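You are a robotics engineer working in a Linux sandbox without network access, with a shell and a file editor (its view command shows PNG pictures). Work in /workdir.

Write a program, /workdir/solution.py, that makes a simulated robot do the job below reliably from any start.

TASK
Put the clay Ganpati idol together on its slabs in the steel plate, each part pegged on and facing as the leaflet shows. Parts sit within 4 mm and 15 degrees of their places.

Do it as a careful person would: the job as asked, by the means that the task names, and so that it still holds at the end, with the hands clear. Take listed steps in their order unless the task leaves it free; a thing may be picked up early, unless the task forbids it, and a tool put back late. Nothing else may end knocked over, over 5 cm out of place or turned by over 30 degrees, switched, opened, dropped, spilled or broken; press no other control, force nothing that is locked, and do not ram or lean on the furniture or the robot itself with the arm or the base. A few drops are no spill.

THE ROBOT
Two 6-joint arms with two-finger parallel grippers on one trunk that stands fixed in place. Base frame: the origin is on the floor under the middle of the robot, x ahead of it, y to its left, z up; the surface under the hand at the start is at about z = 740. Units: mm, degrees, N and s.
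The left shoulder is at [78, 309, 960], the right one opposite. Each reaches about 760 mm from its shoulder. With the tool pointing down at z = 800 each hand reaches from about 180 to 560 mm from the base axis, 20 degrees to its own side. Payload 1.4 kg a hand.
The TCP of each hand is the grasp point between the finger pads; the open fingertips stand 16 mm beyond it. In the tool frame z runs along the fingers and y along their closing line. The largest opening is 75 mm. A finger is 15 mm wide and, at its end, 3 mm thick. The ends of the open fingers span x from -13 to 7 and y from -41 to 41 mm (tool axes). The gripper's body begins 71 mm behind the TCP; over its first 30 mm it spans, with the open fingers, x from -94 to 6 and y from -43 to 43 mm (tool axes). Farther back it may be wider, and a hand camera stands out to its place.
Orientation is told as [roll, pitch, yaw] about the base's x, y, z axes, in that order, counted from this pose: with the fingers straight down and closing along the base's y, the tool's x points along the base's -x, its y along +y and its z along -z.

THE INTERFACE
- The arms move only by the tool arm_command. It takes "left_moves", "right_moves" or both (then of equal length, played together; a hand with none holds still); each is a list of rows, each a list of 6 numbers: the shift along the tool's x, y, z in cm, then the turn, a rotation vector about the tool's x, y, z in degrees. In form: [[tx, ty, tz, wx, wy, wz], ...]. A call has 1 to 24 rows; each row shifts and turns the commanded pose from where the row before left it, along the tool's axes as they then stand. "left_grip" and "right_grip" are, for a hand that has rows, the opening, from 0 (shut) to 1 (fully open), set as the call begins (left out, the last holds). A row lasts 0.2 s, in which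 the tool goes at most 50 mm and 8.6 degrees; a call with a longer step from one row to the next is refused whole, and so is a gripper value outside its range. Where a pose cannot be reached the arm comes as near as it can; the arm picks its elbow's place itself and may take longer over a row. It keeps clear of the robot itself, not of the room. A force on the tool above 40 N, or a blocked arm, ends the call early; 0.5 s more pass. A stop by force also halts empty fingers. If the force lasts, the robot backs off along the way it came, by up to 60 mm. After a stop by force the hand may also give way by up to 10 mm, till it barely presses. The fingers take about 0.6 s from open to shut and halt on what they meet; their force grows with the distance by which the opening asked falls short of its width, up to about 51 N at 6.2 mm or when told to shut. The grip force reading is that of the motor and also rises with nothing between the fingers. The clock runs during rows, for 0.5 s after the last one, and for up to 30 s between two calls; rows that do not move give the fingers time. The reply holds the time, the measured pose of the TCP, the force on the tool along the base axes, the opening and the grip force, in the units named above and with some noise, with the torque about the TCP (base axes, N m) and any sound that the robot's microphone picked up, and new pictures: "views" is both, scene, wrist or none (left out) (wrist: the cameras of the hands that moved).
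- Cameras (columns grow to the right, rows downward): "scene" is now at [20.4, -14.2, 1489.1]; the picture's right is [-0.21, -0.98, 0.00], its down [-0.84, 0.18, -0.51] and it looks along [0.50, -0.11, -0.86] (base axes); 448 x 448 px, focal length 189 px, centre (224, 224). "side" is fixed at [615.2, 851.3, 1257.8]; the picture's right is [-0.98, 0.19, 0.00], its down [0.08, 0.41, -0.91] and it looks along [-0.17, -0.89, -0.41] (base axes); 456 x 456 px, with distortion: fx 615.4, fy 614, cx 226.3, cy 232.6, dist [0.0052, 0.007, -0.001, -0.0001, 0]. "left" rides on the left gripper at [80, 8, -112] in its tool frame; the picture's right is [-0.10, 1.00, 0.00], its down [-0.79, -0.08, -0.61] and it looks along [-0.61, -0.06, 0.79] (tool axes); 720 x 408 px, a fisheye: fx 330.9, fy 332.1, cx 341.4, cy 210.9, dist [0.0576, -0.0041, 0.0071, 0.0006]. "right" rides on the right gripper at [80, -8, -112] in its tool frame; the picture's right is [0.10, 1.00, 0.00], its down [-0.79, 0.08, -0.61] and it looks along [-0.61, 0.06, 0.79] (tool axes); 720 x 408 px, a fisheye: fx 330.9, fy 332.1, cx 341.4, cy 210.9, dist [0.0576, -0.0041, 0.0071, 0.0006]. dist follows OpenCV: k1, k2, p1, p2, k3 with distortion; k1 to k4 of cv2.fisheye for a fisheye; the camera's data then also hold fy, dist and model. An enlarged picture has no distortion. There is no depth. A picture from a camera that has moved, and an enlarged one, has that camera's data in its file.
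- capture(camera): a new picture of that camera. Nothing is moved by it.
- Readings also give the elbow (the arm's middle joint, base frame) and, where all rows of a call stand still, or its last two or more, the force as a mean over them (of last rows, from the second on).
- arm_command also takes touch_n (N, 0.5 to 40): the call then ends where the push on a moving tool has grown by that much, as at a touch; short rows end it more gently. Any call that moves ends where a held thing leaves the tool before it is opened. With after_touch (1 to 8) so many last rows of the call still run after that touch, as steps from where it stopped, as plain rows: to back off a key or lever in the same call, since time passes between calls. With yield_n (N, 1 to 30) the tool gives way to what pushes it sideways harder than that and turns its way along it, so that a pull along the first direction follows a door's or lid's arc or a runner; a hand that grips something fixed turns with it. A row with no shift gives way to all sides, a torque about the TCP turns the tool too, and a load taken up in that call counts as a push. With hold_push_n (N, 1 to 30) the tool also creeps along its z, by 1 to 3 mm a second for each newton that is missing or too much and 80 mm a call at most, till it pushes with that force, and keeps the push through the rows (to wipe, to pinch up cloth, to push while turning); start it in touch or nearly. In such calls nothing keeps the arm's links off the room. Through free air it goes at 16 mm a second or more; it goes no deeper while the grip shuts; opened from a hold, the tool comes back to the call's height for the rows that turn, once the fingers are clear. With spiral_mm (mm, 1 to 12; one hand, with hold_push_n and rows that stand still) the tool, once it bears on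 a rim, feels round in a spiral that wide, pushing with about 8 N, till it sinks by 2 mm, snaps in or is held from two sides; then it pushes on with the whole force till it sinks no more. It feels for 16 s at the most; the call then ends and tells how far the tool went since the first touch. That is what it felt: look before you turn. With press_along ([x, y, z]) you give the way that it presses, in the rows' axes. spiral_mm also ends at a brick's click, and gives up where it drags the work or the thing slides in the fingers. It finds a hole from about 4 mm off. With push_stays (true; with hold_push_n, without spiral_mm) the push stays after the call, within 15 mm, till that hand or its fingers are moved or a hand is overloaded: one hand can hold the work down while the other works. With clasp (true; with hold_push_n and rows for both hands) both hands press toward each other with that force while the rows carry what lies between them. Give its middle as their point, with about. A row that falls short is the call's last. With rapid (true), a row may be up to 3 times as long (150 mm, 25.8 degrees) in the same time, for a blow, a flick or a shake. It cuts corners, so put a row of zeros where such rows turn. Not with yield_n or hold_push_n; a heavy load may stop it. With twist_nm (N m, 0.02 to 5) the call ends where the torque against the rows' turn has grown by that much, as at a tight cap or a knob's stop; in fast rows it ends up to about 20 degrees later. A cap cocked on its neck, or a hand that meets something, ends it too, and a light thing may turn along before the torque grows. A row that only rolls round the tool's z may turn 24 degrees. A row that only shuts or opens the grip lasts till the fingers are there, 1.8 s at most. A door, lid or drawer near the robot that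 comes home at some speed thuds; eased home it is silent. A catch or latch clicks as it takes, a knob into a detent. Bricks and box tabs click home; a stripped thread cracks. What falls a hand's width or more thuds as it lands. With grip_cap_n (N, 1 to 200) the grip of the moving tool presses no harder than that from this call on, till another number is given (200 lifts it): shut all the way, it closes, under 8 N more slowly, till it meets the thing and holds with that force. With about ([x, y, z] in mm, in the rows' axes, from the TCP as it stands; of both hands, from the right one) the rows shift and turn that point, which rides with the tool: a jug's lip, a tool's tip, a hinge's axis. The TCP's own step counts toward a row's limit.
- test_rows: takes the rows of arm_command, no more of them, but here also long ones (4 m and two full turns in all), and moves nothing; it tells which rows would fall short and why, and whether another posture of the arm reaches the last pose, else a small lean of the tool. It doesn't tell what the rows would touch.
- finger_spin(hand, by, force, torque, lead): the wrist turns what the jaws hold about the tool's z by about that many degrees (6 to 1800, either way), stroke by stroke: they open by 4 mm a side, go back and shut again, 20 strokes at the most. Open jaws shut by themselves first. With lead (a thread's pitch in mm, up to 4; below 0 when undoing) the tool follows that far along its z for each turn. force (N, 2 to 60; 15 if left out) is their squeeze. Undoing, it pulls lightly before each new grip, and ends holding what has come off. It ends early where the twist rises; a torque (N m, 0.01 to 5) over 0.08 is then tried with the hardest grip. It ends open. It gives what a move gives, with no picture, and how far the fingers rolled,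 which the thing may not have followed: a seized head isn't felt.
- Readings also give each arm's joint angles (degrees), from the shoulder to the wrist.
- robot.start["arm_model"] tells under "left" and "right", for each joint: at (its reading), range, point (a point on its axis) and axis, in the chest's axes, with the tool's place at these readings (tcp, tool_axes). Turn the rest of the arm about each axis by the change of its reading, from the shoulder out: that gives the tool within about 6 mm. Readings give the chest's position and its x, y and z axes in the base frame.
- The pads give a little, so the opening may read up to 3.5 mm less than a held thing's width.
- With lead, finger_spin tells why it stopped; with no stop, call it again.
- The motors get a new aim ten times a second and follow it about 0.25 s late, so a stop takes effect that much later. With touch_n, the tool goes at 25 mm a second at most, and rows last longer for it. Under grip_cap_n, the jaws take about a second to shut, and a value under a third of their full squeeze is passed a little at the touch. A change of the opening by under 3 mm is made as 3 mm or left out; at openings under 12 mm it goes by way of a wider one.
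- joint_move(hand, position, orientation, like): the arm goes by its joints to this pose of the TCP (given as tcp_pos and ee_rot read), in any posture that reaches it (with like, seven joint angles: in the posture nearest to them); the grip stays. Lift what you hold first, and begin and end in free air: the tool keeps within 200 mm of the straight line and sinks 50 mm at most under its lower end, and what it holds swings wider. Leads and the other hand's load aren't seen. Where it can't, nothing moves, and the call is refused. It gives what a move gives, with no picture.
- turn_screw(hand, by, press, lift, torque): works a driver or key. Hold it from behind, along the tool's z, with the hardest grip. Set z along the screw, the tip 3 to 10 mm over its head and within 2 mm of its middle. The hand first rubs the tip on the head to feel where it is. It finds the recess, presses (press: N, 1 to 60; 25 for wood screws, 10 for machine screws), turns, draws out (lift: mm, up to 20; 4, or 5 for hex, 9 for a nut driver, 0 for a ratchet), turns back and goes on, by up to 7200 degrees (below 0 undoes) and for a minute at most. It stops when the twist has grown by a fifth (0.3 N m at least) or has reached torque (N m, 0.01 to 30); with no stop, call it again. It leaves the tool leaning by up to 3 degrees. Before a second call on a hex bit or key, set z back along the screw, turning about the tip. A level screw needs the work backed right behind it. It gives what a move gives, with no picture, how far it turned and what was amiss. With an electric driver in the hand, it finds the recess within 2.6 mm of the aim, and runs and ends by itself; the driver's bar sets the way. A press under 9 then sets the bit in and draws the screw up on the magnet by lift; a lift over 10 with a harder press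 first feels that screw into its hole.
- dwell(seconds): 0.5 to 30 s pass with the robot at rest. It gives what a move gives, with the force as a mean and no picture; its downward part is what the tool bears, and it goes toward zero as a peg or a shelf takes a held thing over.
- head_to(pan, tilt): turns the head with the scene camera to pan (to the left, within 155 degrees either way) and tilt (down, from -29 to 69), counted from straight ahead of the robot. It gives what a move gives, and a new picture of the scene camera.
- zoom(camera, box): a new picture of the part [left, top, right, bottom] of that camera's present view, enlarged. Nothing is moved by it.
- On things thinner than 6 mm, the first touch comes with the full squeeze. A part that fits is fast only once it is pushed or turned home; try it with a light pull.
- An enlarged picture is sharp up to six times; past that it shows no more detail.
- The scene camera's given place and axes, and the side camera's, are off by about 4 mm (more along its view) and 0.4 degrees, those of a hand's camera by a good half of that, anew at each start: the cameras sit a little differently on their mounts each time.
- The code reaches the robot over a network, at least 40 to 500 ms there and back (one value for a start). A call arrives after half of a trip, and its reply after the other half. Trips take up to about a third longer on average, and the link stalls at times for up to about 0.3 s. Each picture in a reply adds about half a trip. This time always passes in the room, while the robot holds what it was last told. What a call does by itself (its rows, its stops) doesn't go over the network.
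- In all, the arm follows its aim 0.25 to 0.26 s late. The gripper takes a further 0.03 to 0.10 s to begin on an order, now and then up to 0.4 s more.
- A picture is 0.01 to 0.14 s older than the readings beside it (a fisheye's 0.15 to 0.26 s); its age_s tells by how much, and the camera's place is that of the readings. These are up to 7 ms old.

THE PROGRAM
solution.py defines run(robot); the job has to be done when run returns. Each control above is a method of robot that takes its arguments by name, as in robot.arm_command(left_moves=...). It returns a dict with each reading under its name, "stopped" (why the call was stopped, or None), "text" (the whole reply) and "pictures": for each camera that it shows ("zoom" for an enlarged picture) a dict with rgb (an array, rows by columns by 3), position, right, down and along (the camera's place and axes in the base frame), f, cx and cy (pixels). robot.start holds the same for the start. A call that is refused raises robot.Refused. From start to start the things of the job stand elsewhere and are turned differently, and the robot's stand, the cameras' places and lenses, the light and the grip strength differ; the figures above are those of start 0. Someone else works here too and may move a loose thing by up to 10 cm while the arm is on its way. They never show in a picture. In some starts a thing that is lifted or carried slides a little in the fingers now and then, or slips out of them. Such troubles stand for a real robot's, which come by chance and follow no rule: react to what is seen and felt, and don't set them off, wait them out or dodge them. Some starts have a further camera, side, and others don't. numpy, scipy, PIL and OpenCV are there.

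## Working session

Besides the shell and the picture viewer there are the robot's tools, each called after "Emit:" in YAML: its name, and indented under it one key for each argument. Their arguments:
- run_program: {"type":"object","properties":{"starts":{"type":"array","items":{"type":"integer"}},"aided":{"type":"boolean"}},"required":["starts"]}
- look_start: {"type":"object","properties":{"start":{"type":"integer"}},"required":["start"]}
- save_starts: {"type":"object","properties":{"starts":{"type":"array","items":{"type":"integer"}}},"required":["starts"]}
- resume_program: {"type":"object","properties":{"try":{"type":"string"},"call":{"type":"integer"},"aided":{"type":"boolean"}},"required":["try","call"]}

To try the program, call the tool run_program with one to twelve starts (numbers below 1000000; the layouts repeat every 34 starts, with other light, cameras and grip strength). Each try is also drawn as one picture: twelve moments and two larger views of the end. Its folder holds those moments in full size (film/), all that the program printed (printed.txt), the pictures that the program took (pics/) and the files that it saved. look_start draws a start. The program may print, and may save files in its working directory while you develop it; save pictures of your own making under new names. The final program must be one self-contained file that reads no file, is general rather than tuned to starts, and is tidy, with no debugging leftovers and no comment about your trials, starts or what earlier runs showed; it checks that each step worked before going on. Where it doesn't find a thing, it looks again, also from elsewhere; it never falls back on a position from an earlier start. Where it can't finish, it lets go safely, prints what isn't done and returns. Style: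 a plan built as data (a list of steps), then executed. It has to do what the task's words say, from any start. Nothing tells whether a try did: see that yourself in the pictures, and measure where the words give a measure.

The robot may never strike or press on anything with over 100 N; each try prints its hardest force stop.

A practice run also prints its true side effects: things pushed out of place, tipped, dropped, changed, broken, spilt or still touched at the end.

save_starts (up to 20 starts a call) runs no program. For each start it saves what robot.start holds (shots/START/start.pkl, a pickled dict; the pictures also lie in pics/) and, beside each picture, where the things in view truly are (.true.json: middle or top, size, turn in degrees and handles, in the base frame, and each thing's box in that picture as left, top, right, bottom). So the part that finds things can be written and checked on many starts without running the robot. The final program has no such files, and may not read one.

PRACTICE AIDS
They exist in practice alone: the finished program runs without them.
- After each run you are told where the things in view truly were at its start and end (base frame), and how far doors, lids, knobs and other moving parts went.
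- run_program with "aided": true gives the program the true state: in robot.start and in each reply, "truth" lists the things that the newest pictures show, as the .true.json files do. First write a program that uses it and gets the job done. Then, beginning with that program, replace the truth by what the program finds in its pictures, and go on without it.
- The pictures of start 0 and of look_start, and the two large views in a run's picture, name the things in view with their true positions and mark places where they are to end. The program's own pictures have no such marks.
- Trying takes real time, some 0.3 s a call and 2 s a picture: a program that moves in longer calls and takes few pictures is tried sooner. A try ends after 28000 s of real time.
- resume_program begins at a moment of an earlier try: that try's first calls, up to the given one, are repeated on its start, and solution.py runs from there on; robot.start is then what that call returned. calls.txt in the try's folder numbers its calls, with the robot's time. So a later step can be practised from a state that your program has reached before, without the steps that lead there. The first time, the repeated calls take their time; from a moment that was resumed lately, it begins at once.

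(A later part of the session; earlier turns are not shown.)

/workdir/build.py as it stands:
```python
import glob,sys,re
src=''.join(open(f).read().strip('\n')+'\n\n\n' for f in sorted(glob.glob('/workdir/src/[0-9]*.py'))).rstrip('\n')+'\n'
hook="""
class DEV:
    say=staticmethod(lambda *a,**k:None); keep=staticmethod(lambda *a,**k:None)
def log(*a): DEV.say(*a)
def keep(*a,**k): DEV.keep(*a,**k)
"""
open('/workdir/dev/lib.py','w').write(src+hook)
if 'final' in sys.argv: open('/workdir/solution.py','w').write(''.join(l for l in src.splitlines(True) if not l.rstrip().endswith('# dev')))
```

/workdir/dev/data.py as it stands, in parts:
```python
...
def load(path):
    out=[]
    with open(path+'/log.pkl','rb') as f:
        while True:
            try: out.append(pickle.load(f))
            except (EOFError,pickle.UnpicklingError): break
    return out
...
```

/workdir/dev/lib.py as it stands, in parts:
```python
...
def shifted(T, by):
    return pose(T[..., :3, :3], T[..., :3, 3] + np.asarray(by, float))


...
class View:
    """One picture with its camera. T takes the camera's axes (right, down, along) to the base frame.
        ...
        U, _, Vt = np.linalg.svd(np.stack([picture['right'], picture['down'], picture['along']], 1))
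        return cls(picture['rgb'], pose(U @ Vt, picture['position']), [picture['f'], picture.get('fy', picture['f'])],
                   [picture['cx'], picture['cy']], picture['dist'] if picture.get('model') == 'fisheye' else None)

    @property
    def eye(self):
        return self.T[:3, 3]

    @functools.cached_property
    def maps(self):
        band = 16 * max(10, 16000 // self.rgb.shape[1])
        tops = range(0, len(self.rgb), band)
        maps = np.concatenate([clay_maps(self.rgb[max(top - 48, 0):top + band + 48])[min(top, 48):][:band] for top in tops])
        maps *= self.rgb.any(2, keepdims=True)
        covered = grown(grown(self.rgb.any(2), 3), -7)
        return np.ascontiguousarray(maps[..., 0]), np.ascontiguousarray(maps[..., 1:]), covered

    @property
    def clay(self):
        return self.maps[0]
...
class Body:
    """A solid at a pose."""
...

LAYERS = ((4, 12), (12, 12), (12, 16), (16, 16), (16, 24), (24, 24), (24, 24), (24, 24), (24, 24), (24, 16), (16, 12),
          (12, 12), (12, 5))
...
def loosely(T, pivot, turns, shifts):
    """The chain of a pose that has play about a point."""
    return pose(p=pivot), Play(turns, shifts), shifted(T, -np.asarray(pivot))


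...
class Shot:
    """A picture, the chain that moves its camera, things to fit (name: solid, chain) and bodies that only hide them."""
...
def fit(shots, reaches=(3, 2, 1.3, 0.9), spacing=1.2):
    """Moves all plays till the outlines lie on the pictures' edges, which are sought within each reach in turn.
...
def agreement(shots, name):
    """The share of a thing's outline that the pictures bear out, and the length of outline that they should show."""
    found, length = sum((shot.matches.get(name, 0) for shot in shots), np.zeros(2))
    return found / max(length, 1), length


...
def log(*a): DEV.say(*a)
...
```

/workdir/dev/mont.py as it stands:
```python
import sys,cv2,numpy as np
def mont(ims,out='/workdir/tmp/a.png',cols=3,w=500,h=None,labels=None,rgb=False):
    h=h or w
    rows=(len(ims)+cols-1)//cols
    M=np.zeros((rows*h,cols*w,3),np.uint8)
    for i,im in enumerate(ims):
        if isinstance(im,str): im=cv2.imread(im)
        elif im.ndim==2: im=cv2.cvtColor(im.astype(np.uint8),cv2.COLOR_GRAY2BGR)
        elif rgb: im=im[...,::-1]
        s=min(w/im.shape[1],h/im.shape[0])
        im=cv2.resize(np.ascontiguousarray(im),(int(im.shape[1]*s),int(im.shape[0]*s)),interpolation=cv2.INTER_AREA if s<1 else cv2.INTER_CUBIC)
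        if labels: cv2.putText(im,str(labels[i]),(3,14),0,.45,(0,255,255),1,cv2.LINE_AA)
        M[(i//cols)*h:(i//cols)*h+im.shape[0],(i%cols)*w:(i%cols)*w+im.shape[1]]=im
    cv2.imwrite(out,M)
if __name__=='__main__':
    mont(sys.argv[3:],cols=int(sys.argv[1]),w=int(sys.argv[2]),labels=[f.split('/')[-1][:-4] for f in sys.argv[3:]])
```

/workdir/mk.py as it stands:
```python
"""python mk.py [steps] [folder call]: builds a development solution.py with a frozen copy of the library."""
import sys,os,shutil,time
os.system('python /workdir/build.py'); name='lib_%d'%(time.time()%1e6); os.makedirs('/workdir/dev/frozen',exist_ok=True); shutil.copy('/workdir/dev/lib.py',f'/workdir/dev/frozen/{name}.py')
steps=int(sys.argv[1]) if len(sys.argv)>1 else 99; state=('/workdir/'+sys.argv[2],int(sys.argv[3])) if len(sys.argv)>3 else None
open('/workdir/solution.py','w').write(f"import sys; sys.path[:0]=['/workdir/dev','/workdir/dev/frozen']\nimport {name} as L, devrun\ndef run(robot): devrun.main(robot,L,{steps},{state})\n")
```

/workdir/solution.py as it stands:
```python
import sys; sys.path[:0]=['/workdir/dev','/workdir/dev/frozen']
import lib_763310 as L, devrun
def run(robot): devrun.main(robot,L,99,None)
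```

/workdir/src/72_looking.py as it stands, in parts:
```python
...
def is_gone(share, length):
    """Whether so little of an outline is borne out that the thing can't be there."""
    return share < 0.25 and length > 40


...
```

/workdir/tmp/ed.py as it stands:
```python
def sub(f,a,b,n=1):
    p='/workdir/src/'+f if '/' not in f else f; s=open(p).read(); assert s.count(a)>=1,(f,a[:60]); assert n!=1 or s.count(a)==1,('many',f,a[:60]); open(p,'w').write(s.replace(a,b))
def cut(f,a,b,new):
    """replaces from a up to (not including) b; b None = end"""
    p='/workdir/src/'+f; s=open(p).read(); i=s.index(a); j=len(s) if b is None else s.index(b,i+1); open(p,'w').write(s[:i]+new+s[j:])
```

```bash
cd /workdir; tail -3 tmp/tr2.txt; ps aux | grep -c "train.py"; git status 2>/dev/null | head -3; grep -n "^BOLSTER\|^MODAK" src/43_parts.py
```

```text
23400 6371s [0.0346 0.35  ]
24700 6723s [0.032 0.33 ]
26000 7114s [0.0301 0.3324]
1
20:BOLSTER = Kind(bolster, (-26, -13, -11), (26, 13, 12), (0, 0, -9.7), 2)
32:MODAK = Kind(modak, (-10, -10, -11), (10, 10, 11), (0, 0, -11.8), ROUND)
```

```bash
cd /workdir; cat dev/pack.py; cp src/99_weights.py tmp/99_old.py; cp dev/lib.py dev/lib_oldnet.py; cat > tmp/e2.py <<'EOF'
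from ed import *
cut('44_outlines.py','LAYERS =','\n\n\n@functools','''LAYERS = ((4, 16), (16, 16), (16, 24), (24, 24), (24, 32), (32, 32), (32, 32), (32, 32), (32, 32), (32, 24), (24, 16),
          (16, 16), (16, 5))''')
EOF
(cd tmp; python e2.py); python dev/pack.py; python build.py; wc src/99_weights.py; cat dev/off.py; cat dev/show.py
```

```text
import pickle,lzma,base64,numpy as np,sys,textwrap
P=pickle.load(open(sys.argv[1] if len(sys.argv)>1 else '/workdir/tmp/net.pkl','rb'))
q=np.concatenate([np.clip(np.rint(p*64),-127,127).astype(np.int8).ravel() for p in P])
t=base64.b85encode(lzma.compress(q.tobytes(),filters=[dict(id=lzma.FILTER_LZMA2,lc=0,lp=0,pb=0,dict_size=65536)])).decode()
open('/workdir/src/99_weights.py','w').write('# ======================================================================== the U-Net\'s weights, as packed 64ths\n\nWEIGHTS = """\n'+'\n'.join(t[i:i+120] for i in range(0,len(t),120))+'\n"""\n')
print(len(q),len(t),q.std())
68989 49625 5.964431339691167
  418   426 50170 src/99_weights.py
"""Offline: job_at(run, call) restores the job as it stood at the last STATE before a call."""
import sys; sys.path.insert(0,'/workdir/dev')
from data import *
import lib, devrun
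class Fake:
    Refused=RuntimeError
    def __init__(s): s.start=pickle.load(open('/workdir/shots/0/start.pkl','rb'))
def job_at(run,n):
    last=None
    with open('/workdir/runs/%s/log.pkl'%run,'rb') as f:
        while True:
            try: e=pickle.load(f)
            except Exception: break
            if e['_n']>n: break
            if e['_name']=='state': last=e
    job=Job(Fake()); devrun.restore(lib,job,last['state']); return job,STEPS[last['step']]
lib.DEV.say=lambda *a:print(*a); lib.DEV.keep=lambda *a:None
"""python dev/show.py run n1 n2 ...: draws the fits logged at those call numbers;  c a b: creep lines"""
import sys; sys.path.insert(0,'/workdir/dev')
from data import *
import lib
def body(t): return Body(getattr(lib,t[0]).solid,t[1])
def view_of(d):
    v=View(cv2.imdecode(d['jpg'],1),d['T'],d['f'],d['c']); v.hand=d['hand']; v.hidden_by=[body(t) for t in d['hidden']]; return v
def shot_of(s):
    sh=Shot(view_of(s['view']),(),{n:(getattr(lib,k).solid,(T,)) for n,(k,T) in s['things'].items()},[body(t) for t in s['blockers']]); sh.trace(1.5); return sh
def draw(sh,size=380):
    im=sh.picture.rgb.copy(); k=size/im.shape[1]; im=cv2.resize(im,(size,size),interpolation=cv2.INTER_AREA if k<1 else cv2.INTER_LINEAR)
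    for n in sh.rims:
        _,_,uv,d=sh.traced(n); m,s=nearest_edges(sh.picture,uv,d,.9)
        for p,a in zip(uv,(s>.2)&(abs(m)<.8)): cv2.circle(im,tuple((p*k*16-8).astype(int)),10,(0,255,0) if a else (255,0,0),-1,cv2.LINE_AA,4)
    return im
def sheet(ims,cols=4,out='/workdir/tmp/a.png'):
    cols=min(cols,len(ims)); ims=ims+[ims[0]*0]*(-len(ims)%cols); cv2.imwrite(out,np.concatenate([np.concatenate(ims[i:i+cols],1) for i in range(0,len(ims),cols)])[...,::-1])
if __name__=='__main__':
    L=load('/workdir/runs/'+sys.argv[1])
    if sys.argv[2]=='c':
        for e in L:
            if e['_name']=='creep' and int(sys.argv[3])<=e['_n']<=int(sys.argv[4]): l,a,p,f=e['v']; print(e['_n'],'%.1f'%l,a,'%.1f'%p,f)
    else:
        ims=[]
        for e in L:
            if 'shots' in e and str(e['_n']) in sys.argv[2:]:
                for s in e['shots'][-2:]: im=draw(shot_of(s)); cv2.putText(im,'%d %s'%(e['_n'],e['_name']),(4,14),0,.45,(255,255,0)); ims.append(im)
        sheet(ims)
```

```bash
cd /workdir; cat dev/lab017.py; cat dev/train.py | head -70; ls tmp/*.py | tr '\n' ' '
```

```text
"""python dev/lab017.py run lastcall [show]: labels from the shots that a run logged"""
import sys,os; sys.path.insert(0,'/workdir/dev')
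from data import *
import lib
def feat(v):
    L=np.log(cv2.GaussianBlur(v.rgb.astype(np.float32),(0,0),.8)+12)
    return np.dstack([L.mean(2),2.5*(L[...,0]-L[...,2]),3*(L[...,0]+L[...,2]-2*L[...,1])/2])
def boost(v,gain=.45):
    F=feat(v); gx=cv2.Sobel(F,cv2.CV_32F,1,0)/8; gy=cv2.Sobel(F,cv2.CV_32F,0,1)/8; a,b=(gx*gx).sum(2),(gy*gy).sum(2); m=np.sqrt(a+b)+1e-6
    s=gain*m*m/(m*m+.025**2+cv2.dilate(m,np.ones((7,7)))**2*.7)*1.7; e=np.dstack([np.sqrt(a)/m*s,np.sqrt(b)/m*s]*2)
    v.__dict__['maps']=(v.maps[0],np.float32(v.maps[1]+e*(1-v.maps[1])*.8),v.maps[2]); return v
def depth(b,v):
    h,w=v.rgb.shape[:2]; P=apply(b.T,b.solid.points); z=(P-v.eye)@v.T[:3,2]; P,z=P[z>10],z[z>10]; uv=v.project(P)+40; k=(uv>=0).all(1)&(uv[:,0]<w+80)&(uv[:,1]<h+80)
    if not k.any(): return None
    uv,z=uv[k].astype(int),z[k]; D=np.full((h+80,w+80),1e4,np.float32); np.minimum.at(D,(uv[:,1],uv[:,0]),z); n=min(int(v.f[0]/np.percentile(z,3)*b.solid.step*1.6)+2,41)|1; K=np.ones((n,n),np.uint8)
    return cv2.dilate(cv2.erode(D,K),K)[40:-40,40:-40]
def disc(r): r=max(int(r+.5),1); return cv2.getStructuringElement(cv2.MORPH_ELLIPSE,(2*r+1,)*2)
def sol(k): return getattr(lib,k).solid
def label2(v,bodies,hands,gain=.45):
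    """bodies: {name:(KIND,T,least share or None, weight)}"""
    rgb=v.rgb; n0=v.maps; th={}; block_=[Body(sol(k),T) for k,T in hands]
    plain=Shot(v,(),{n:(sol(k),(T,)) for n,(k,T,least,w) in bodies.items() if least is not None},block_); plain.trace(1.2); Q0={}
    for n in plain.rims:
        _,_,uv,d=plain.traced(n); m,s=nearest_edges(v,uv,d,.9); Q0[n]=np.mean(np.minimum(2*s,1)*np.exp(-(m/.9)**4))
    v=boost(View(v.rgb,v.T,v.f,v.c),gain); others=[]
    for n,(k,T,least,w) in bodies.items():
        c=apply(T,sol(k).centre)
        if least is None or v.scale(c)<.9: others.append(Body(sol(k),T))
        else: th[n]=(sol(k),loosely(T,c,*((.15,.5) if k=='SLABS' else (1.2,.7))))
    if not th: return None
    sh=Shot(v,(v.T,Play(.05,.4)),th,block_+others); fit([sh],(2.2,1.6,1.1,.9)); v=sh.view; sh.trace(.4); mask=np.zeros(rgb.shape[:2],np.uint8); Zb=np.full(mask.shape,1e4,np.float32); who=mask.copy(); unk=mask.copy(); pts=[np.zeros((0,5))]; Q={}; late=[]
    for n,(k,T,least,w) in bodies.items():
        b=Body(sol(k),end_of(th[n][1]) if n in th else T)
        if (b.centre-v.eye)@v.T[:3,2]<0: continue
        D=depth(b,v)
        if D is None: continue
        q,ln=agreement([sh],n); sc=v.scale(b.centre)
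        if n in th and ln>=25: Q[n]=(k,round(Q0.get(n,0),2),round(q,2))
        if n in th and (q>least or ln<25):
            who[D<Zb]=1; Zb=np.minimum(Zb,D)
            if n in sh.rims: _,_,uv,d=sh.traced(n); pts.append(np.c_[uv,unit(d),np.full(len(uv),.15 if k=='SLABS' else w*(1.3-Q0.get(n,0)))])
        else: late.append((D,(4 if n in th else 12)*sc))
    for D,r in late: unk|=cv2.dilate(np.uint8(D<np.minimum(Zb+30,9e3)),disc(r))
    for b in block_:
        D=depth(b,v)
        if D is not None: who[D<Zb]=2; Zb=np.minimum(Zb,D)
    cl=np.uint8(who==1); mask[cv2.dilate(cl,disc(1))>0]=2; mask[cv2.erode(cl,disc(1))>0]=1; g=np.uint8(who==2)
    near=(cv2.dilate(g,disc(6))>0)&(cv2.dilate(cl,disc(6))>0); mask[near]=2; mask[(unk>0)&(cv2.erode(g,disc(12))==0)]=6
    mask[cv2.dilate(np.uint8(rgb.max(2)<3),disc(3))>0]=6
    pts=np.concatenate(pts).astype(np.float32)
    if len(pts)<20: return None
    return dict(jpg=cv2.imencode('.jpg',rgb,[cv2.IMWRITE_JPEG_QUALITY,95,cv2.IMWRITE_JPEG_SAMPLING_FACTOR,cv2.IMWRITE_JPEG_SAMPLING_FACTOR_444])[1],mask=cv2.imencode('.png',mask)[1],pts=pts[:,:4].copy(),w=pts[:,4].copy(),q=Q,h='hand')
def entries(run,last):
    state=None; seen=[]
    with open('/workdir/runs/'+run+'/log.pkl','rb') as f:
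        while True:
            try: e=pickle.load(f)
            except Exception: return
            if e['_n']>last: return
            if e['_name']=='state': state=e['state']; step=e['step']; seen=[]
            if 'shots' in e and state: yield e,state,step
def labels(run,last,first=0):
    out=[]; count=0
    for e,state,step in entries(run,last):
        if e['_n']<first: continue
        what=e['_name']; shots=e['shots'][-1:] if what=='sight' else e['shots']
        if what=='confirm' and e['share']<.7: continue
        if what=='observe' and len(shots)==2:
            count+=1
            if count%2 and len(state['seated'])<7: continue
        for s in shots:
            d=s['view']; v=View(cv2.imdecode(d['jpg'],1),d['T'],d['f'],d['c']); B={}
            for n,(k,T) in s['things'].items():
                if what=='observe': B[n]=(k,T,.3 if n!='load' else .45,2 if n in('load',step) else 1)
                else: B[n]=(k,T,.55 if what=='load' else .6,1.5)
            known=list(s['blockers'])+([(t[0],t[1]) for t in [*state['loose'],*state['seated'].values()]] if what=='load' else [])
            for i,(k,T) in enumerate(known): B['o%d'%i]=(k,T,None,0)
            L=label2(v,B,d['hidden'])
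            if L: L.update(n=e['_n'],what=what,weight={'observe':1.6 if len(shots)==2 else 4,'load':1.2}.get(what,.6)); out.append(L)
    return out
def picture(L,size=300):
    im=cv2.imdecode(L['jpg'],1); m=cv2.imdecode(L['mask'],0); k=size/im.shape[1]; im[m==6]=im[m==6]//2+np.uint8([0,0,90]); im=cv2.resize(im,(size,size),interpolation=cv2.INTER_AREA)
    for p in L['pts'][::5]: cv2.circle(im,tuple((p[:2]*k*16-8).astype(int)),9,(0,255,0),-1,cv2.LINE_AA,4)
    cv2.putText(im,'%d %s'%(L['n'],L['what']),(4,14),0,.45,(255,255,0)); return im
if __name__=='__main__':
    run=sys.argv[1]; t=time.time(); out=labels(run,int(sys.argv[2])); pickle.dump(out,open('/workdir/tmp/lab_%s.pkl'%run.replace('start',''),'wb')); print(run,len(out),'%.0fs'%(time.time()-t),flush=True)
"""python train.py iterations lr [init.pkl] -> tmp/net.pkl ; trains on tmp/lab_*.pkl"""
import os; os.environ['OMP_NUM_THREADS']='1'; os.environ['OPENBLAS_NUM_THREADS']='1'
import numpy as np,cv2,pickle,glob,sys,time,multiprocessing as mp
cv2.setNumThreads(1)
F=np.float32; S=96
LAY=[(4,16),(16,16),(16,24),(24,24),(24,32),(32,32),(32,32),(32,32),(32,32),(32,24),(24,16),(16,16),(16,5)]
def features(rgb):
    L=np.log(rgb.astype(F)+12); r,g,b=np.moveaxis(L,-1,0); lum=(r+g+b)/3
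    return np.stack([1.5*(lum-4.6),3*(r-b)-1,4*(r+b-2*g),8*(lum-cv2.GaussianBlur(lum,(0,0),3))])
OFFS=np.stack(np.meshgrid(np.arange(-4,5),np.arange(-4,5)),-1).reshape(-1,2); OFFS=OFFS[(OFFS**2).sum(1)<=17]
GRID=np.stack(np.meshgrid(np.arange(S),np.arange(S)),-1).astype(F)-S/2
def cut(L,im,m,g):
    P=L['pts']; H,W=m.shape; u=g.random()
    if len(P) and u<.72:
        w=L.get('w'); c=P[g.integers(len(P)) if w is None else g.choice(len(P),p=w/w.sum()),:2]+g.normal(0,18,2)
    else: c=g.uniform(0,1,2)*[W,H]
    c=np.clip(c,30,[W-30,H-30]); k=np.exp(g.uniform(*np.log([.85,1.35] if L['h']=='scene' else [.55,1.12]))); a=g.uniform(0,6.3)
    R=np.array([[np.cos(a),-np.sin(a)],[np.sin(a),np.cos(a)]])*[g.choice([-1,1]),1]; A=R*k; t=S/2-A@c
    M=np.c_[A,t-.5+A@[.5,.5]]; M2=np.c_[2*A,2*t-.5+2*A@[.5,.5]]
    x=cv2.resize(cv2.warpAffine(im,M2,(2*S,2*S),flags=cv2.INTER_LINEAR,borderMode=cv2.BORDER_REFLECT),(S,S),interpolation=cv2.INTER_AREA).astype(F)
    y=cv2.warpAffine(m,M,(S,S),flags=cv2.INTER_NEAREST,borderValue=6); p=P[:,:2]@A.T+t; n=P[:,2:]@R.T; ok=(abs(p-S/2)<S/2+3).all(1); return x,y,p[ok],n[ok]
def patch(L,im,m,g):
    x,y,p,n=cut(L,im,m,g); E=np.zeros((4,S*S),F)
    if len(p):
        q=p.astype(int)[:,None]+OFFS; d=q+.5-p[:,None]; dn=(d*n[:,None]).sum(2); dt2=(d*d).sum(2)-dn*dn; v=(np.exp(-dn*dn/2/1.2**2-np.maximum(dt2-2.,0)/2.5)).astype(F); ok=((q>=0)&(q<S)).all(2)
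        for ax in(0,1): np.maximum.at(E.reshape(-1),(((ax+2*(n[:,ax]<0))*S*S)[:,None]+q[...,1]*S+q[...,0])[ok],(v*abs(n[:,ax,None]).astype(F))[ok])
    x=x/255
    if g.random()<.25:
        a=g.uniform(0,6.3); s=GRID@F([np.cos(a),np.sin(a)])+F(g.normal(0,25)); s=s if g.random()<.5 else F(g.uniform(5,40))-abs(s); s=1/(1+np.exp(np.clip(-s/F(g.uniform(.8,6)),-20,20)))
        gain=np.exp(g.uniform(.25,.7))*F([1.07,1,.9]); x=x*(1+s[...,None]*(gain-1).astype(F))/F(g.uniform(1,1.4))
    lum=x.mean(2,keepdims=True); x=np.maximum(lum+(x-lum)*F(np.exp(g.normal(0,.12))),0)
    x=(x/.4)**F(np.exp(g.normal(0,.1)))*.4*np.exp(g.normal(0,.17)+g.normal(0,.02,3)+g.normal(0,.035)*np.array([1,0,-1])).astype(F)
    if g.random()<.35: x=cv2.GaussianBlur(x,(0,0),g.uniform(.4,1.1))
    x=x*255
    if g.random()<.5: x=x+cv2.GaussianBlur(g.standard_normal((S,S,3),F),(0,0),g.uniform(.3,1))*F(g.uniform(0,4))
    return features(np.clip(x,0,255).round()),np.concatenate([(y==1)[None],E.reshape(4,S,S)]).astype(F),y
def load():
    out=[]
    for f in sorted(glob.glob('/workdir/tmp/lab_*.pkl')): out+=pickle.load(open(f,'rb'))
    return out
def batches(seed,B=8):
    D=load(); g=np.random.default_rng(seed); w=np.array([L.get('weight',2.5 if L['h']=='scene' else 1.) for L in D]); pool=[]
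    while True:
        while len(pool)<300:
            L=D[g.choice(len(D),p=w/w.sum())]; im=cv2.imdecode(L['jpg'],1); m=cv2.imdecode(L['mask'],0)
            pool+=[p for p in (patch(L,im,m,g) for _ in range(4)) if (p[2]==6).mean()<.6]
        b=[pool.pop(g.integers(len(pool))) for _ in range(B)]; yield np.stack([p[0] for p in b],1),np.stack([p[1] for p in b],1),np.stack([p[2] for p in b])
def taps(x):
    C,B,H,W=x.shape; Wp=W+1; N=B*(H+1)*Wp; t=np.zeros((3,C,N+2*Wp),F); t[1,:,Wp:Wp+N].reshape(C,B,H+1,Wp)[:,:,:H,:W]=x
    t[0,:,1:]=t[1,:,:-1]; t[2,:,:-1]=t[1,:,1:]; return t.reshape(3*C,-1),N,Wp
def gemm(w,t,N,Wp,shape):
    y=w[0]@t[:,:N]; y+=w[1]@t[:,Wp:Wp+N]; y+=w[2]@t[:,2*Wp:]; _,B,H,W=shape; return y.reshape(-1,B,H+1,Wp)[:,:,:H,:W]
def pool(x): a=x[:,:,::2]+x[:,:,1::2]; return a[...,::2]+a[...,1::2]
def up(x): return x.repeat(2,3).repeat(2,2)
def net(P,x,grad=None):
    K={}
    def conv(i,x):
        w,b=P[2*i],P[2*i+1]; t,N,Wp=taps(x); y=gemm(w.reshape(3,len(b),-1),t,N,Wp,x.shape)+b[:,None,None,None]
        if i<12: y=np.maximum(y,F(.1)*y)
        K[i]=t,y; return y
    a=conv(1,conv(0,x)); b=conv(3,conv(2,pool(a)*F(.25))); c=conv(5,conv(4,pool(b)*F(.25))); d=conv(6,pool(c)*F(.25)); e=conv(7,pool(d)*F(.25))
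    y=conv(12,conv(11,a+up(conv(10,b+up(conv(9,c+up(conv(8,d+up(e)))))))))
    if grad is None: return y
    G=[None]*26
    def back(i,g):
        t,y=K.pop(i); w=P[2*i]
        if i<12: g=g*((y>0)*F(.9)+F(.1))
        tg,N,Wp=taps(g); O=len(g); gf=tg[O:2*O,Wp:Wp+N]; G[2*i]=np.stack([gf@t[:,k*Wp:k*Wp+N].T for k in range(3)]).reshape(w.shape); G[2*i+1]=gf.sum(1)
        if i: return gemm(np.ascontiguousarray(w[::-1,:,::-1].transpose(0,3,2,1)).reshape(3,w.shape[3],-1),tg,N,Wp,g.shape)
    g,loss=grad(y); ga=back(11,back(12,g)); gb=back(10,pool(ga)); gc=back(9,pool(gb)); gd=back(8,pool(gc))
tmp/99_old.py tmp/arm.py tmp/b1.py tmp/cr.py tmp/cr2.py tmp/cr3.py tmp/cr4.py tmp/cr5.py tmp/cr6.py tmp/cr7.py tmp/cr8.py tmp/d1.py tmp/d2.py tmp/d3.py tmp/d4.py tmp/d5.py tmp/d6.py tmp/dist.py tmp/e1.py tmp/e2.py tmp/ed.py tmp/g.py tmp/h.py tmp/h1.py tmp/id.py tmp/id2.py tmp/lag.py tmp/lib_before.py tmp/low.py tmp/low2.py tmp/low3.py tmp/offs.py tmp/pl.py tmp/pl2.py tmp/rt.py tmp/rt2.py tmp/s.py tmp/s2.py tmp/s3.py tmp/sc.py tmp/sc2.py tmp/shapes0.py tmp/sv.py tmp/sv2.py tmp/t1.py tmp/t10.py tmp/t2.py tmp/t3.py tmp/t4.py tmp/t5.py tmp/t6.py tmp/t7.py tmp/t8.py tmp/t9.py tmp/v.py tmp/v2.py tmp/v3.py tmp/vb.py tmp/vn.py tmp/w1.py tmp/w2.py tmp/w3.py tmp/w4.py tmp/w5.py tmp/w6.py 
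```

```bash
cd /workdir; cat > tmp/ev.py <<'EOF'
import sys; sys.path.insert(0,'/workdir/dev')
from data import *
import importlib, collections
def ev(L,run,lo,hi,every=3):
    out=collections.defaultdict(list); c=0
    with open('/workdir/runs/'+run+'/log.pkl','rb') as f:
        while True:
            try: e=pickle.load(f)
            except Exception: break
            if e['_n']>hi: break
            if e['_n']<lo or e['_name'] not in('observe',): continue
            c+=1
            if c%every: continue
            for s in e['shots']:
                d=s['view']; v=L.View(cv2.imdecode(d['jpg'],1),d['T'],d['f'],d['c']); B=lambda t:L.Body(getattr(L,t[0]).solid,t[1]); v.hidden_by=[B(t) for t in d['hidden']]
                for off,tag in((0,'on'),(8,'off')):
                    th={n:(getattr(L,k).solid,L.loosely(L.shifted(T,off*v.T[:3,0]),T[:3,3],1,.6)) for n,(k,T) in s['things'].items()}
                    sh=L.Shot(v,(),th,[B(t) for t in s['blockers']]); L.fit([sh],(2,1.3,.9))
                    for n,(k,T) in s['things'].items():
                        q,ln=L.agreement([sh],n)
                        if ln>30: out[k,tag].append(q)
    return out
for name in('lib_oldnet','lib'):
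    L=importlib.import_module(name); t=time.time(); o=collections.defaultdict(list)
    for run,lo,hi in (('017_start5',0,4000),('017_start13',0,4000)):
        for k,v in ev(L,run,lo,hi,7).items(): o[k]+=v
    print(name,'%.0fs'%(time.time()-t))
    for k in sorted({k for k,_ in o}): print('  %-13s on p10 %.2f med %.2f | off med %.2f p90 %.2f'%(k,np.percentile(o[k,'on'],10),np.median(o[k,'on']),np.median(o[k,'off']),np.percentile(o[k,'off'],90)))
EOF
OMP_NUM_THREADS=1 python tmp/ev.py
```

```text
lib_oldnet 36s
  BELLY         on p10 0.34 med 0.66 | off med 0.06 p90 0.16
  BLESSING_ARM  on p10 0.60 med 0.71 | off med 0.07 p90 0.15
  BOLSTER       on p10 0.50 med 0.76 | off med 0.07 p90 0.27
  CHEST         on p10 0.13 med 0.67 | off med 0.07 p90 0.32
  CROWN         on p10 0.29 med 0.53 | off med 0.12 p90 0.20
  EAR           on p10 0.40 med 0.68 | off med 0.06 p90 0.17
  HALO          on p10 0.30 med 0.42 | off med 0.05 p90 0.28
  HEAD          on p10 0.00 med 0.57 | off med 0.08 p90 0.16
  LEFT_LEG      on p10 0.35 med 0.70 | off med 0.13 p90 0.19
  MODAK         on p10 0.28 med 0.65 | off med 0.09 p90 0.12
  MOUSE         on p10 0.37 med 0.46 | off med 0.10 p90 0.13
  OPEN_ARM      on p10 0.47 med 0.72 | off med 0.11 p90 0.34
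  RIGHT_LEG     on p10 0.60 med 0.73 | off med 0.06 p90 0.28
  SLABS         on p10 0.69 med 0.82 | off med 0.22 p90 0.36
  TRUNK         on p10 0.21 med 0.62 | off med 0.06 p90 0.28
lib 38s
  BELLY         on p10 0.77 med 0.90 | off med 0.10 p90 0.20
  BLESSING_ARM  on p10 0.75 med 0.88 | off med 0.08 p90 0.20
  BOLSTER       on p10 0.71 med 0.95 | off med 0.07 p90 0.27
  CHEST         on p10 0.59 med 0.87 | off med 0.09 p90 0.33
  CROWN         on p10 0.61 med 0.78 | off med 0.21 p90 0.27
  EAR           on p10 0.64 med 0.87 | off med 0.06 p90 0.33
  HALO          on p10 0.50 med 0.63 | off med 0.06 p90 0.32
  HEAD          on p10 0.61 med 0.86 | off med 0.10 p90 0.24
  LEFT_LEG      on p10 0.54 med 0.81 | off med 0.14 p90 0.30
  MODAK         on p10 0.67 med 0.87 | off med 0.11 p90 0.16
  MOUSE         on p10 0.43 med 0.72 | off med 0.13 p90 0.19
  OPEN_ARM      on p10 0.75 med 0.85 | off med 0.11 p90 0.37
  RIGHT_LEG     on p10 0.77 med 0.85 | off med 0.15 p90 0.25
  SLABS         on p10 0.77 med 0.92 | off med 0.26 p90 0.37
  TRUNK         on p10 0.69 med 0.84 | off med 0.07 p90 0.27
```

```bash
cd /workdir; grep -h "STATE" runs/017_start5/say.txt | sed -n '1p;8p;20p;34p'; sed -i 's/return share < 0.25 and length > 40/return share < 0.3 and length > 40/' src/72_looking.py; rm -f STOP KILL; python mk.py; cat solution.py
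```

```text
171 t226 STATE right bolster cpu 27
846 t1127 STATE blessing arm cpu 84
1665 t2265 STATE modak cpu 177
1950 t2727 STATE halo cpu 277
import sys; sys.path[:0]=['/workdir/dev','/workdir/dev/frozen']
import lib_794480 as L, devrun
def run(robot): devrun.main(robot,L,99,None)
```

Emit:
run_program:
  starts: [1,2,7,8,10,14]

```text
start 1: the program ran to its end; ended at 1716 s after 1221 calls; force stops 0; side effects: none; picture: runs/018_start1/film.png
truly, at the start (base frame, mm): idol base middle [518.0, -149.0, 760.0], turned -88.0 degrees; belly ball middle [528.0, 90.0, 780.0], turned -90.0 degrees; chest piece middle [496.0, -403.0, 773.0], turned -98.0 degrees; right leg middle [348.0, 61.0, 769.0], turned 89.0 degrees; blessing arm middle [411.0, 201.0, 776.0], turned -90.0 degrees; bolster middle [492.0, 280.0, 763.0], turned -97.0 degrees; ear middle [476.0, 359.0, 745.0], turned -39.0 degrees; left leg middle [407.0, -387.0, 769.0], turned -96.0 degrees; open-handed arm middle [402.0, -481.0, 776.0], turned -90.0 degrees; bolster middle [490.0, -530.0, 763.0], turned -86.0 degrees; ear middle [589.0, -457.0, 773.0], turned -93.0 degrees; elephant head middle [626.0, 53.0, 778.0], turned -85.0 degrees; trunk middle [744.0, 140.0, 756.0], turned 104.0 degrees; crown middle [706.0, -455.0, 762.0], turned -130.0 degrees; little modak middle [341.0, -579.0, 751.0], turned -126.0 degrees; little mouse middle [387.0, 348.0, 749.0], turned 25.0 degrees
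truly, at the end (base frame, mm): idol base middle [518.0, -149.0, 760.0], turned -88.0 degrees; belly ball middle [530.0, -149.0, 795.0], turned -89.0 degrees; chest piece middle [529.0, -148.0, 831.0], turned -89.0 degrees; right leg middle [505.0, -112.0, 784.0], turned -89.0 degrees; blessing arm middle [509.0, -97.0, 814.0], turned -88.0 degrees; bolster middle [561.0, -92.0, 778.0], turned -87.0 degrees; ear middle [476.0, 359.0, 745.0], turned -39.0 degrees; left leg middle [509.0, -188.0, 784.0], turned -90.0 degrees; open-handed arm middle [503.0, -203.0, 814.0], turned -89.0 degrees; bolster middle [565.0, -204.0, 778.0], turned -87.0 degrees; ear middle [589.0, -457.0, 773.0], turned -93.0 degrees; elephant head middle [527.0, -148.0, 866.0], turned -89.0 degrees; trunk middle [744.0, 140.0, 756.0], turned 104.0 degrees; crown middle [706.0, -455.0, 762.0], turned -130.0 degrees; little modak middle [341.0, -579.0, 751.0], turned -126.0 degrees; little mouse middle [450.0, -188.0, 764.0], turned -88.0 degrees
trunk: there is no way to take it
trunk: there is no way to take it
trunk: there is no way to take it
trunk: there is no way to take it
trunk: there is no way to take it
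trunk: there is no way to take it
trunk: there is no way to take it
right ear: there is no way to take it
right ear: there is no way to take it

start 2: the program ran to its end; ended at 2635 s after 1937 calls; force stops 0; side effects: none; picture: runs/018_start2/film.png
truly, at the start (base frame, mm): idol base middle [515.0, -148.0, 760.0], turned -92.0 degrees; belly ball middle [528.0, 90.0, 780.0], turned -90.0 degrees; chest piece middle [522.0, -430.0, 773.0], turned -82.0 degrees; right leg middle [388.0, 127.0, 769.0], turned 174.0 degrees; blessing arm middle [410.0, 274.0, 776.0], turned -93.0 degrees; bolster middle [392.0, 354.0, 751.0], turned 70.0 degrees; ear middle [545.0, 320.0, 745.0], turned 100.0 degrees; left leg middle [431.0, -367.0, 769.0], turned 94.0 degrees; open-handed arm middle [402.0, -481.0, 776.0], turned -90.0 degrees; bolster middle [490.0, -530.0, 763.0], turned -86.0 degrees; ear middle [565.0, -506.0, 773.0], turned 141.0 degrees; elephant head middle [688.0, 221.0, 769.0], turned -163.0 degrees; trunk middle [563.0, 211.0, 768.0], turned -152.0 degrees; crown middle [623.0, -360.0, 774.0], turned -90.0 degrees; little modak middle [371.0, -519.0, 763.0], turned -156.0 degrees; little mouse middle [472.0, 271.0, 761.0], turned -81.0 degrees
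truly, at the end (base frame, mm): idol base middle [515.0, -147.0, 760.0], turned -92.0 degrees; belly ball middle [527.0, -148.0, 795.0], turned -93.0 degrees; chest piece middle [526.0, -148.0, 831.0], turned -90.0 degrees; right leg middle [505.0, -109.0, 784.0], turned -90.0 degrees; blessing arm middle [509.0, -94.0, 814.0], turned -91.0 degrees; bolster middle [558.0, -205.0, 778.0], turned -92.0 degrees; ear middle [530.0, -195.0, 860.0], turned -81.0 degrees; left leg middle [503.0, -185.0, 784.0], turned -92.0 degrees; open-handed arm middle [496.0, -199.0, 814.0], turned -91.0 degrees; bolster middle [563.0, -93.0, 778.0], turned 89.0 degrees; ear middle [530.0, -101.0, 860.0], turned 86.0 degrees; elephant head middle [688.0, 221.0, 769.0], turned -163.0 degrees; trunk middle [563.0, 211.0, 768.0], turned -152.0 degrees; crown middle [604.0, -336.0, 774.0], turned -84.0 degrees; little modak middle [467.0, -198.0, 810.0], turned -169.0 degrees; little mouse middle [444.0, -182.0, 764.0], turned -91.0 degrees
head: there is no way to take it
head: there is no way to take it
head: there is no way to take it
head: there is no way to take it
head: there is no way to take it
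head: there is no way to take it
head: there is no way to take it
halo: it has slid in the fingers
head: there is no way to take it

start 7: the program ran to its end; ended at 2861 s after 2145 calls; force stops 0; side effects: none; picture: runs/018_start7/film.png
truly, at the start (base frame, mm): idol base middle [481.0, -247.0, 760.0], turned -90.0 degrees; belly ball middle [478.0, -10.0, 780.0], turned -90.0 degrees; chest piece middle [478.0, -485.0, 773.0], turned -78.0 degrees; right leg middle [357.0, 7.0, 769.0], turned -84.0 degrees; blessing arm middle [513.0, 222.0, 764.0], turned -58.0 degrees; bolster middle [302.0, 137.0, 763.0], turned -31.0 degrees; ear middle [392.0, 242.0, 745.0], turned -95.0 degrees; left leg middle [386.0, -504.0, 769.0], turned -140.0 degrees; open-handed arm middle [352.0, -581.0, 776.0], turned -90.0 degrees; bolster middle [441.0, -610.0, 763.0], turned 4.0 degrees; ear middle [496.0, -562.0, 773.0], turned 22.0 degrees; elephant head middle [605.0, -39.0, 778.0], turned 7.0 degrees; trunk middle [604.0, 83.0, 765.0], turned -3.0 degrees; crown middle [656.0, -494.0, 762.0], turned 102.0 degrees; little modak middle [284.0, -668.0, 752.0], turned 80.0 degrees; little mouse middle [425.0, 209.0, 750.0], turned -109.0 degrees
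truly, at the end (base frame, mm): idol base middle [481.0, -247.0, 760.0], turned -90.0 degrees; belly ball middle [493.0, -247.0, 795.0], turned -86.0 degrees; chest piece middle [493.0, -247.0, 831.0], turned -90.0 degrees; right leg middle [470.0, -208.0, 784.0], turned -88.0 degrees; blessing arm middle [473.0, -193.0, 814.0], turned -90.0 degrees; bolster middle [527.0, -192.0, 778.0], turned -91.0 degrees; ear middle [495.0, -295.0, 860.0], turned -90.0 degrees; left leg middle [470.0, -285.0, 784.0], turned -90.0 degrees; open-handed arm middle [464.0, -300.0, 814.0], turned -89.0 degrees; bolster middle [526.0, -304.0, 778.0], turned 90.0 degrees; ear middle [494.0, -200.0, 860.0], turned 92.0 degrees; elephant head middle [491.0, -248.0, 866.0], turned -87.0 degrees; trunk middle [468.0, -258.0, 835.0], turned -89.0 degrees; crown middle [494.0, -248.0, 901.0], turned 146.0 degrees; little modak middle [435.0, -299.0, 810.0], turned 87.0 degrees; little mouse middle [411.0, -283.0, 764.0], turned -90.0 degrees
left ear: it is not where it was seen
The idol is put together.

start 8: the program ran to its end; ended at 2237 s after 1391 calls; force stops 0; side effects: none; picture: runs/018_start8/film.png
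truly, at the start (base frame, mm): idol base middle [510.0, -90.0, 760.0], turned -89.0 degrees; belly ball middle [528.0, 140.0, 780.0], turned -90.0 degrees; chest piece middle [510.0, -377.0, 773.0], turned -124.0 degrees; right leg middle [370.0, 135.0, 769.0], turned -28.0 degrees; blessing arm middle [388.0, 360.0, 764.0], turned 134.0 degrees; bolster middle [357.0, 301.0, 763.0], turned -174.0 degrees; ear middle [539.0, 254.0, 773.0], turned 158.0 degrees; left leg middle [398.0, -356.0, 769.0], turned -76.0 degrees; open-handed arm middle [402.0, -431.0, 776.0], turned -90.0 degrees; bolster middle [492.0, -466.0, 763.0], turned -7.0 degrees; ear middle [555.0, -479.0, 773.0], turned 146.0 degrees; elephant head middle [648.0, 155.0, 778.0], turned 14.0 degrees; trunk middle [756.0, 282.0, 756.0], turned 123.0 degrees; crown middle [623.0, -310.0, 774.0], turned -90.0 degrees; little modak middle [442.0, -506.0, 763.0], turned -88.0 degrees; little mouse middle [461.0, 399.0, 749.0], turned 3.0 degrees
truly, at the end (base frame, mm): idol base middle [510.0, -90.0, 760.0], turned -89.0 degrees; belly ball middle [521.0, -89.0, 795.0], turned -89.0 degrees; chest piece middle [521.0, -89.0, 831.0], turned -89.0 degrees; right leg middle [498.0, -52.0, 784.0], turned -87.0 degrees; blessing arm middle [500.0, -36.0, 814.0], turned -89.0 degrees; bolster middle [554.0, -33.0, 778.0], turned -89.0 degrees; ear middle [539.0, 254.0, 773.0], turned 158.0 degrees; left leg middle [499.0, -127.0, 784.0], turned -89.0 degrees; open-handed arm middle [494.0, -142.0, 814.0], turned -89.0 degrees; bolster middle [556.0, -145.0, 778.0], turned 92.0 degrees; ear middle [388.0, 45.0, 745.0], turned 72.0 degrees; elephant head middle [518.0, -89.0, 866.0], turned -89.0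 degrees; trunk middle [756.0, 282.0, 756.0], turned 123.0 degrees; crown middle [623.0, -310.0, 774.0], turned -90.0 degrees; little modak middle [442.0, -506.0, 763.0], turned -88.0 degrees; little mouse middle [440.0, -127.0, 764.0], turned -88.0 degrees
trunk: there is no way to take it
trunk: there is no way to take it
trunk: there is no way to take it
trunk: there is no way to take it
trunk: there is no way to take it
trunk: there is no way to take it
trunk: there is no way to take it
right ear: the left arm stopped in row 6 (left hand): the held thing left the tool; the commanded pose is now the measured one
right ear: there is no way to take it

start 10: the program ran to its end; ended at 1994 s after 1545 calls; force stops 0; side effects: none; picture: runs/018_start10/film.png
truly, at the start (base frame, mm): idol base middle [409.0, -252.0, 760.0], turned -90.0 degrees; belly ball middle [428.0, -10.0, 780.0], turned -90.0 degrees; chest piece middle [434.0, -465.0, 773.0], turned 19.0 degrees; right leg middle [259.0, 18.0, 769.0], turned -82.0 degrees; blessing arm middle [255.0, 208.0, 764.0], turned 88.0 degrees; bolster middle [350.0, 203.0, 757.0], turned -127.0 degrees; ear middle [432.0, 221.0, 745.0], turned -107.0 degrees; left leg middle [324.0, -490.0, 769.0], turned -128.0 degrees; open-handed arm middle [302.0, -581.0, 776.0], turned -90.0 degrees; bolster middle [390.0, -630.0, 763.0], turned -86.0 degrees; ear middle [472.0, -544.0, 773.0], turned -165.0 degrees; elephant head middle [543.0, 12.0, 778.0], turned -160.0 degrees; trunk middle [599.0, 187.0, 756.0], turned 166.0 degrees; crown middle [624.0, -515.0, 762.0], turned 172.0 degrees; little modak middle [236.0, -623.0, 752.0], turned -73.0 degrees; little mouse middle [433.0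, 124.0, 761.0], turned -83.0 degrees
truly, at the end (base frame, mm): idol base middle [409.0, -252.0, 760.0], turned -90.0 degrees; belly ball middle [420.0, -251.0, 795.0], turned -90.0 degrees; chest piece middle [420.0, -252.0, 831.0], turned -92.0 degrees; right leg middle [397.0, -214.0, 784.0], turned -90.0 degrees; blessing arm middle [400.0, -198.0, 814.0], turned -91.0 degrees; bolster middle [454.0, -196.0, 778.0], turned -90.0 degrees; ear middle [432.0, 221.0, 745.0], turned -107.0 degrees; left leg middle [397.0, -289.0, 784.0], turned -91.0 degrees; open-handed arm middle [390.0, -304.0, 814.0], turned -90.0 degrees; bolster middle [454.0, -308.0, 778.0], turned 90.0 degrees; ear middle [423.0, -204.0, 860.0], turned 92.0 degrees; elephant head middle [419.0, -252.0, 866.0], turned -89.0 degrees; trunk middle [395.0, -261.0, 835.0], turned -90.0 degrees; crown middle [624.0, -515.0, 762.0], turned 172.0 degrees; little modak middle [236.0, -623.0, 752.0], turned -73.0 degrees; little mouse middle [338.0, -288.0, 764.0], turned -89.0 degrees
mouse: it does not lie in the fingers as it did
trunk: there is no way to take it
trunk: there is no way to take it
trunk: there is no way to take it
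trunk: there is no way to take it
left ear: there is no way to take it
left ear: there is no way to take it
left ear: there is no way to take it
left ear: there is no way to take it

start 14: the program ran to its end; ended at 3502 s after 2455 calls; force stops 0; side effects: idol arm left is still touched; picture: runs/018_start14/film.png
truly, at the start (base frame, mm): idol base middle [417.0, -181.0, 760.0], turned -89.0 degrees; belly ball middle [420.0, 44.0, 780.0], turned -91.0 degrees; chest piece middle [464.0, -425.0, 773.0], turned 14.0 degrees; right leg middle [285.0, 65.0, 769.0], turned 144.0 degrees; blessing arm middle [473.0, 211.0, 776.0], turned 82.0 degrees; bolster middle [372.0, 145.0, 763.0], turned 108.0 degrees; ear middle [344.0, 322.0, 745.0], turned 18.0 degrees; left leg middle [335.0, -408.0, 769.0], turned -166.0 degrees; open-handed arm middle [302.0, -531.0, 776.0], turned -90.0 degrees; bolster middle [491.0, -501.0, 763.0], turned -75.0 degrees; ear middle [430.0, -588.0, 773.0], turned -61.0 degrees; elephant head middle [585.0, 87.0, 771.0], turned 76.0 degrees; trunk middle [586.0, 205.0, 751.0], turned 24.0 degrees; crown middle [612.0, -498.0, 762.0], turned -167.0 degrees; little modak middle [283.0, -595.0, 763.0], turned -90.0 degrees; little mouse middle [268.0, 179.0, 761.0], turned 175.0 degrees
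truly, at the end (base frame, mm): idol base middle [417.0, -181.0, 760.0], turned -89.0 degrees; belly ball middle [428.0, -181.0, 795.0], turned -89.0 degrees; chest piece middle [429.0, -180.0, 831.0], turned -86.0 degrees; right leg middle [404.0, -144.0, 784.0], turned -89.0 degrees; blessing arm middle [282.0, 46.0, 776.0], turned 120.0 degrees; bolster middle [460.0, -124.0, 778.0], turned 92.0 degrees; ear middle [344.0, 322.0, 745.0], turned 18.0 degrees; left leg middle [404.0, -217.0, 784.0], turned -83.0 degrees; open-handed arm middle [424.0, -480.0, 776.0], turned 124.0 degrees; bolster middle [464.0, -236.0, 778.0], turned 86.0 degrees; ear middle [430.0, -588.0, 773.0], turned -61.0 degrees; elephant head middle [586.0, 88.0, 770.0], turned 78.0 degrees; trunk middle [586.0, 205.0, 750.0], turned 25.0 degrees; crown middle [612.0, -498.0, 762.0], turned -167.0 degrees; little modak middle [283.0, -595.0, 763.0], turned -90.0 degrees; little mouse middle [348.0, -220.0, 764.0], turned -88.0 degrees
open-handed arm: it does not lie in the fingers as it did
open-handed arm: it has slid in the fingers
open-handed arm: it does not go onto its peg
```

```bash
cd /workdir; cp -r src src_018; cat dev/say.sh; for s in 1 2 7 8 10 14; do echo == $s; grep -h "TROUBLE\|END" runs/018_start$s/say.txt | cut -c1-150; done
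```

```text
#!/bin/bash
# say.sh run first last : lines of say.txt between two call numbers, without the fit details
awk -v a=$2 -v b=$3 '$1+0>=a && $1+0<=b' /workdir/runs/$1/say.txt | sed 's/np.float64(\([-0-9.inf]*\))/\1/g' | grep -v "${4:-fitted}" | cut -c1-150
== 1
1106 t1529 TROUBLE trunk there is no way to take it
1121 t1553 TROUBLE trunk there is no way to take it
1136 t1577 TROUBLE trunk there is no way to take it
1150 t1599 TROUBLE trunk there is no way to take it
1164 t1621 TROUBLE trunk there is no way to take it
1177 t1644 TROUBLE trunk there is no way to take it
1195 t1671 TROUBLE trunk there is no way to take it
1207 t1693 TROUBLE right ear there is no way to take it
1219 t1709 TROUBLE right ear there is no way to take it
1221 t1716 END cpu 229
== 2
1213 t1610 TROUBLE head there is no way to take it
1227 t1631 TROUBLE head there is no way to take it
1237 t1647 TROUBLE head there is no way to take it
1250 t1666 TROUBLE head there is no way to take it
1261 t1684 TROUBLE head there is no way to take it
1277 t1707 TROUBLE head there is no way to take it
1290 t1727 TROUBLE head there is no way to take it
1697 t2287 TROUBLE halo it has slid in the fingers
1935 t2627 TROUBLE head there is no way to take it
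1937 t2635 END cpu 303
== 7
1580 t2089 TROUBLE left ear it is not where it was seen
2145 t2861 END cpu 289
== 8
1150 t1811 TROUBLE trunk there is no way to take it
1165 t1837 TROUBLE trunk there is no way to take it
1180 t1865 TROUBLE trunk there is no way to take it
1192 t1888 TROUBLE trunk there is no way to take it
1207 t1914 TROUBLE trunk there is no way to take it
1223 t1940 TROUBLE trunk there is no way to take it
1240 t1969 TROUBLE trunk there is no way to take it
1347 t2159 TROUBLE right ear the left arm stopped in row 6 (left hand): the held thing left the tool; the commanded pose is now the measured one
1389 t2229 TROUBLE right ear there is no way to take it
1391 t2237 END cpu 265
== 10
708 t902 TROUBLE mouse it does not lie in the fingers as it did
1203 t1528 TROUBLE trunk there is no way to take it
1213 t1546 TROUBLE trunk there is no way to take it
1252 t1596 TROUBLE trunk there is no way to take it
1263 t1615 TROUBLE trunk there is no way to take it
1508 t1940 TROUBLE left ear there is no way to take it
1522 t1958 TROUBLE left ear there is no way to take it
1533 t1974 TROUBLE left ear there is no way to take it
1543 t1988 TROUBLE left ear there is no way to take it
1545 t1994 END cpu 262
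== 14
2000 t2856 TROUBLE open-handed arm it does not lie in the fingers as it did
2012 t2869 TROUBLE open-handed arm it has slid in the fingers
2420 t3448 TROUBLE open-handed arm it does not go onto its peg
2455 t3501 END cpu 379
```

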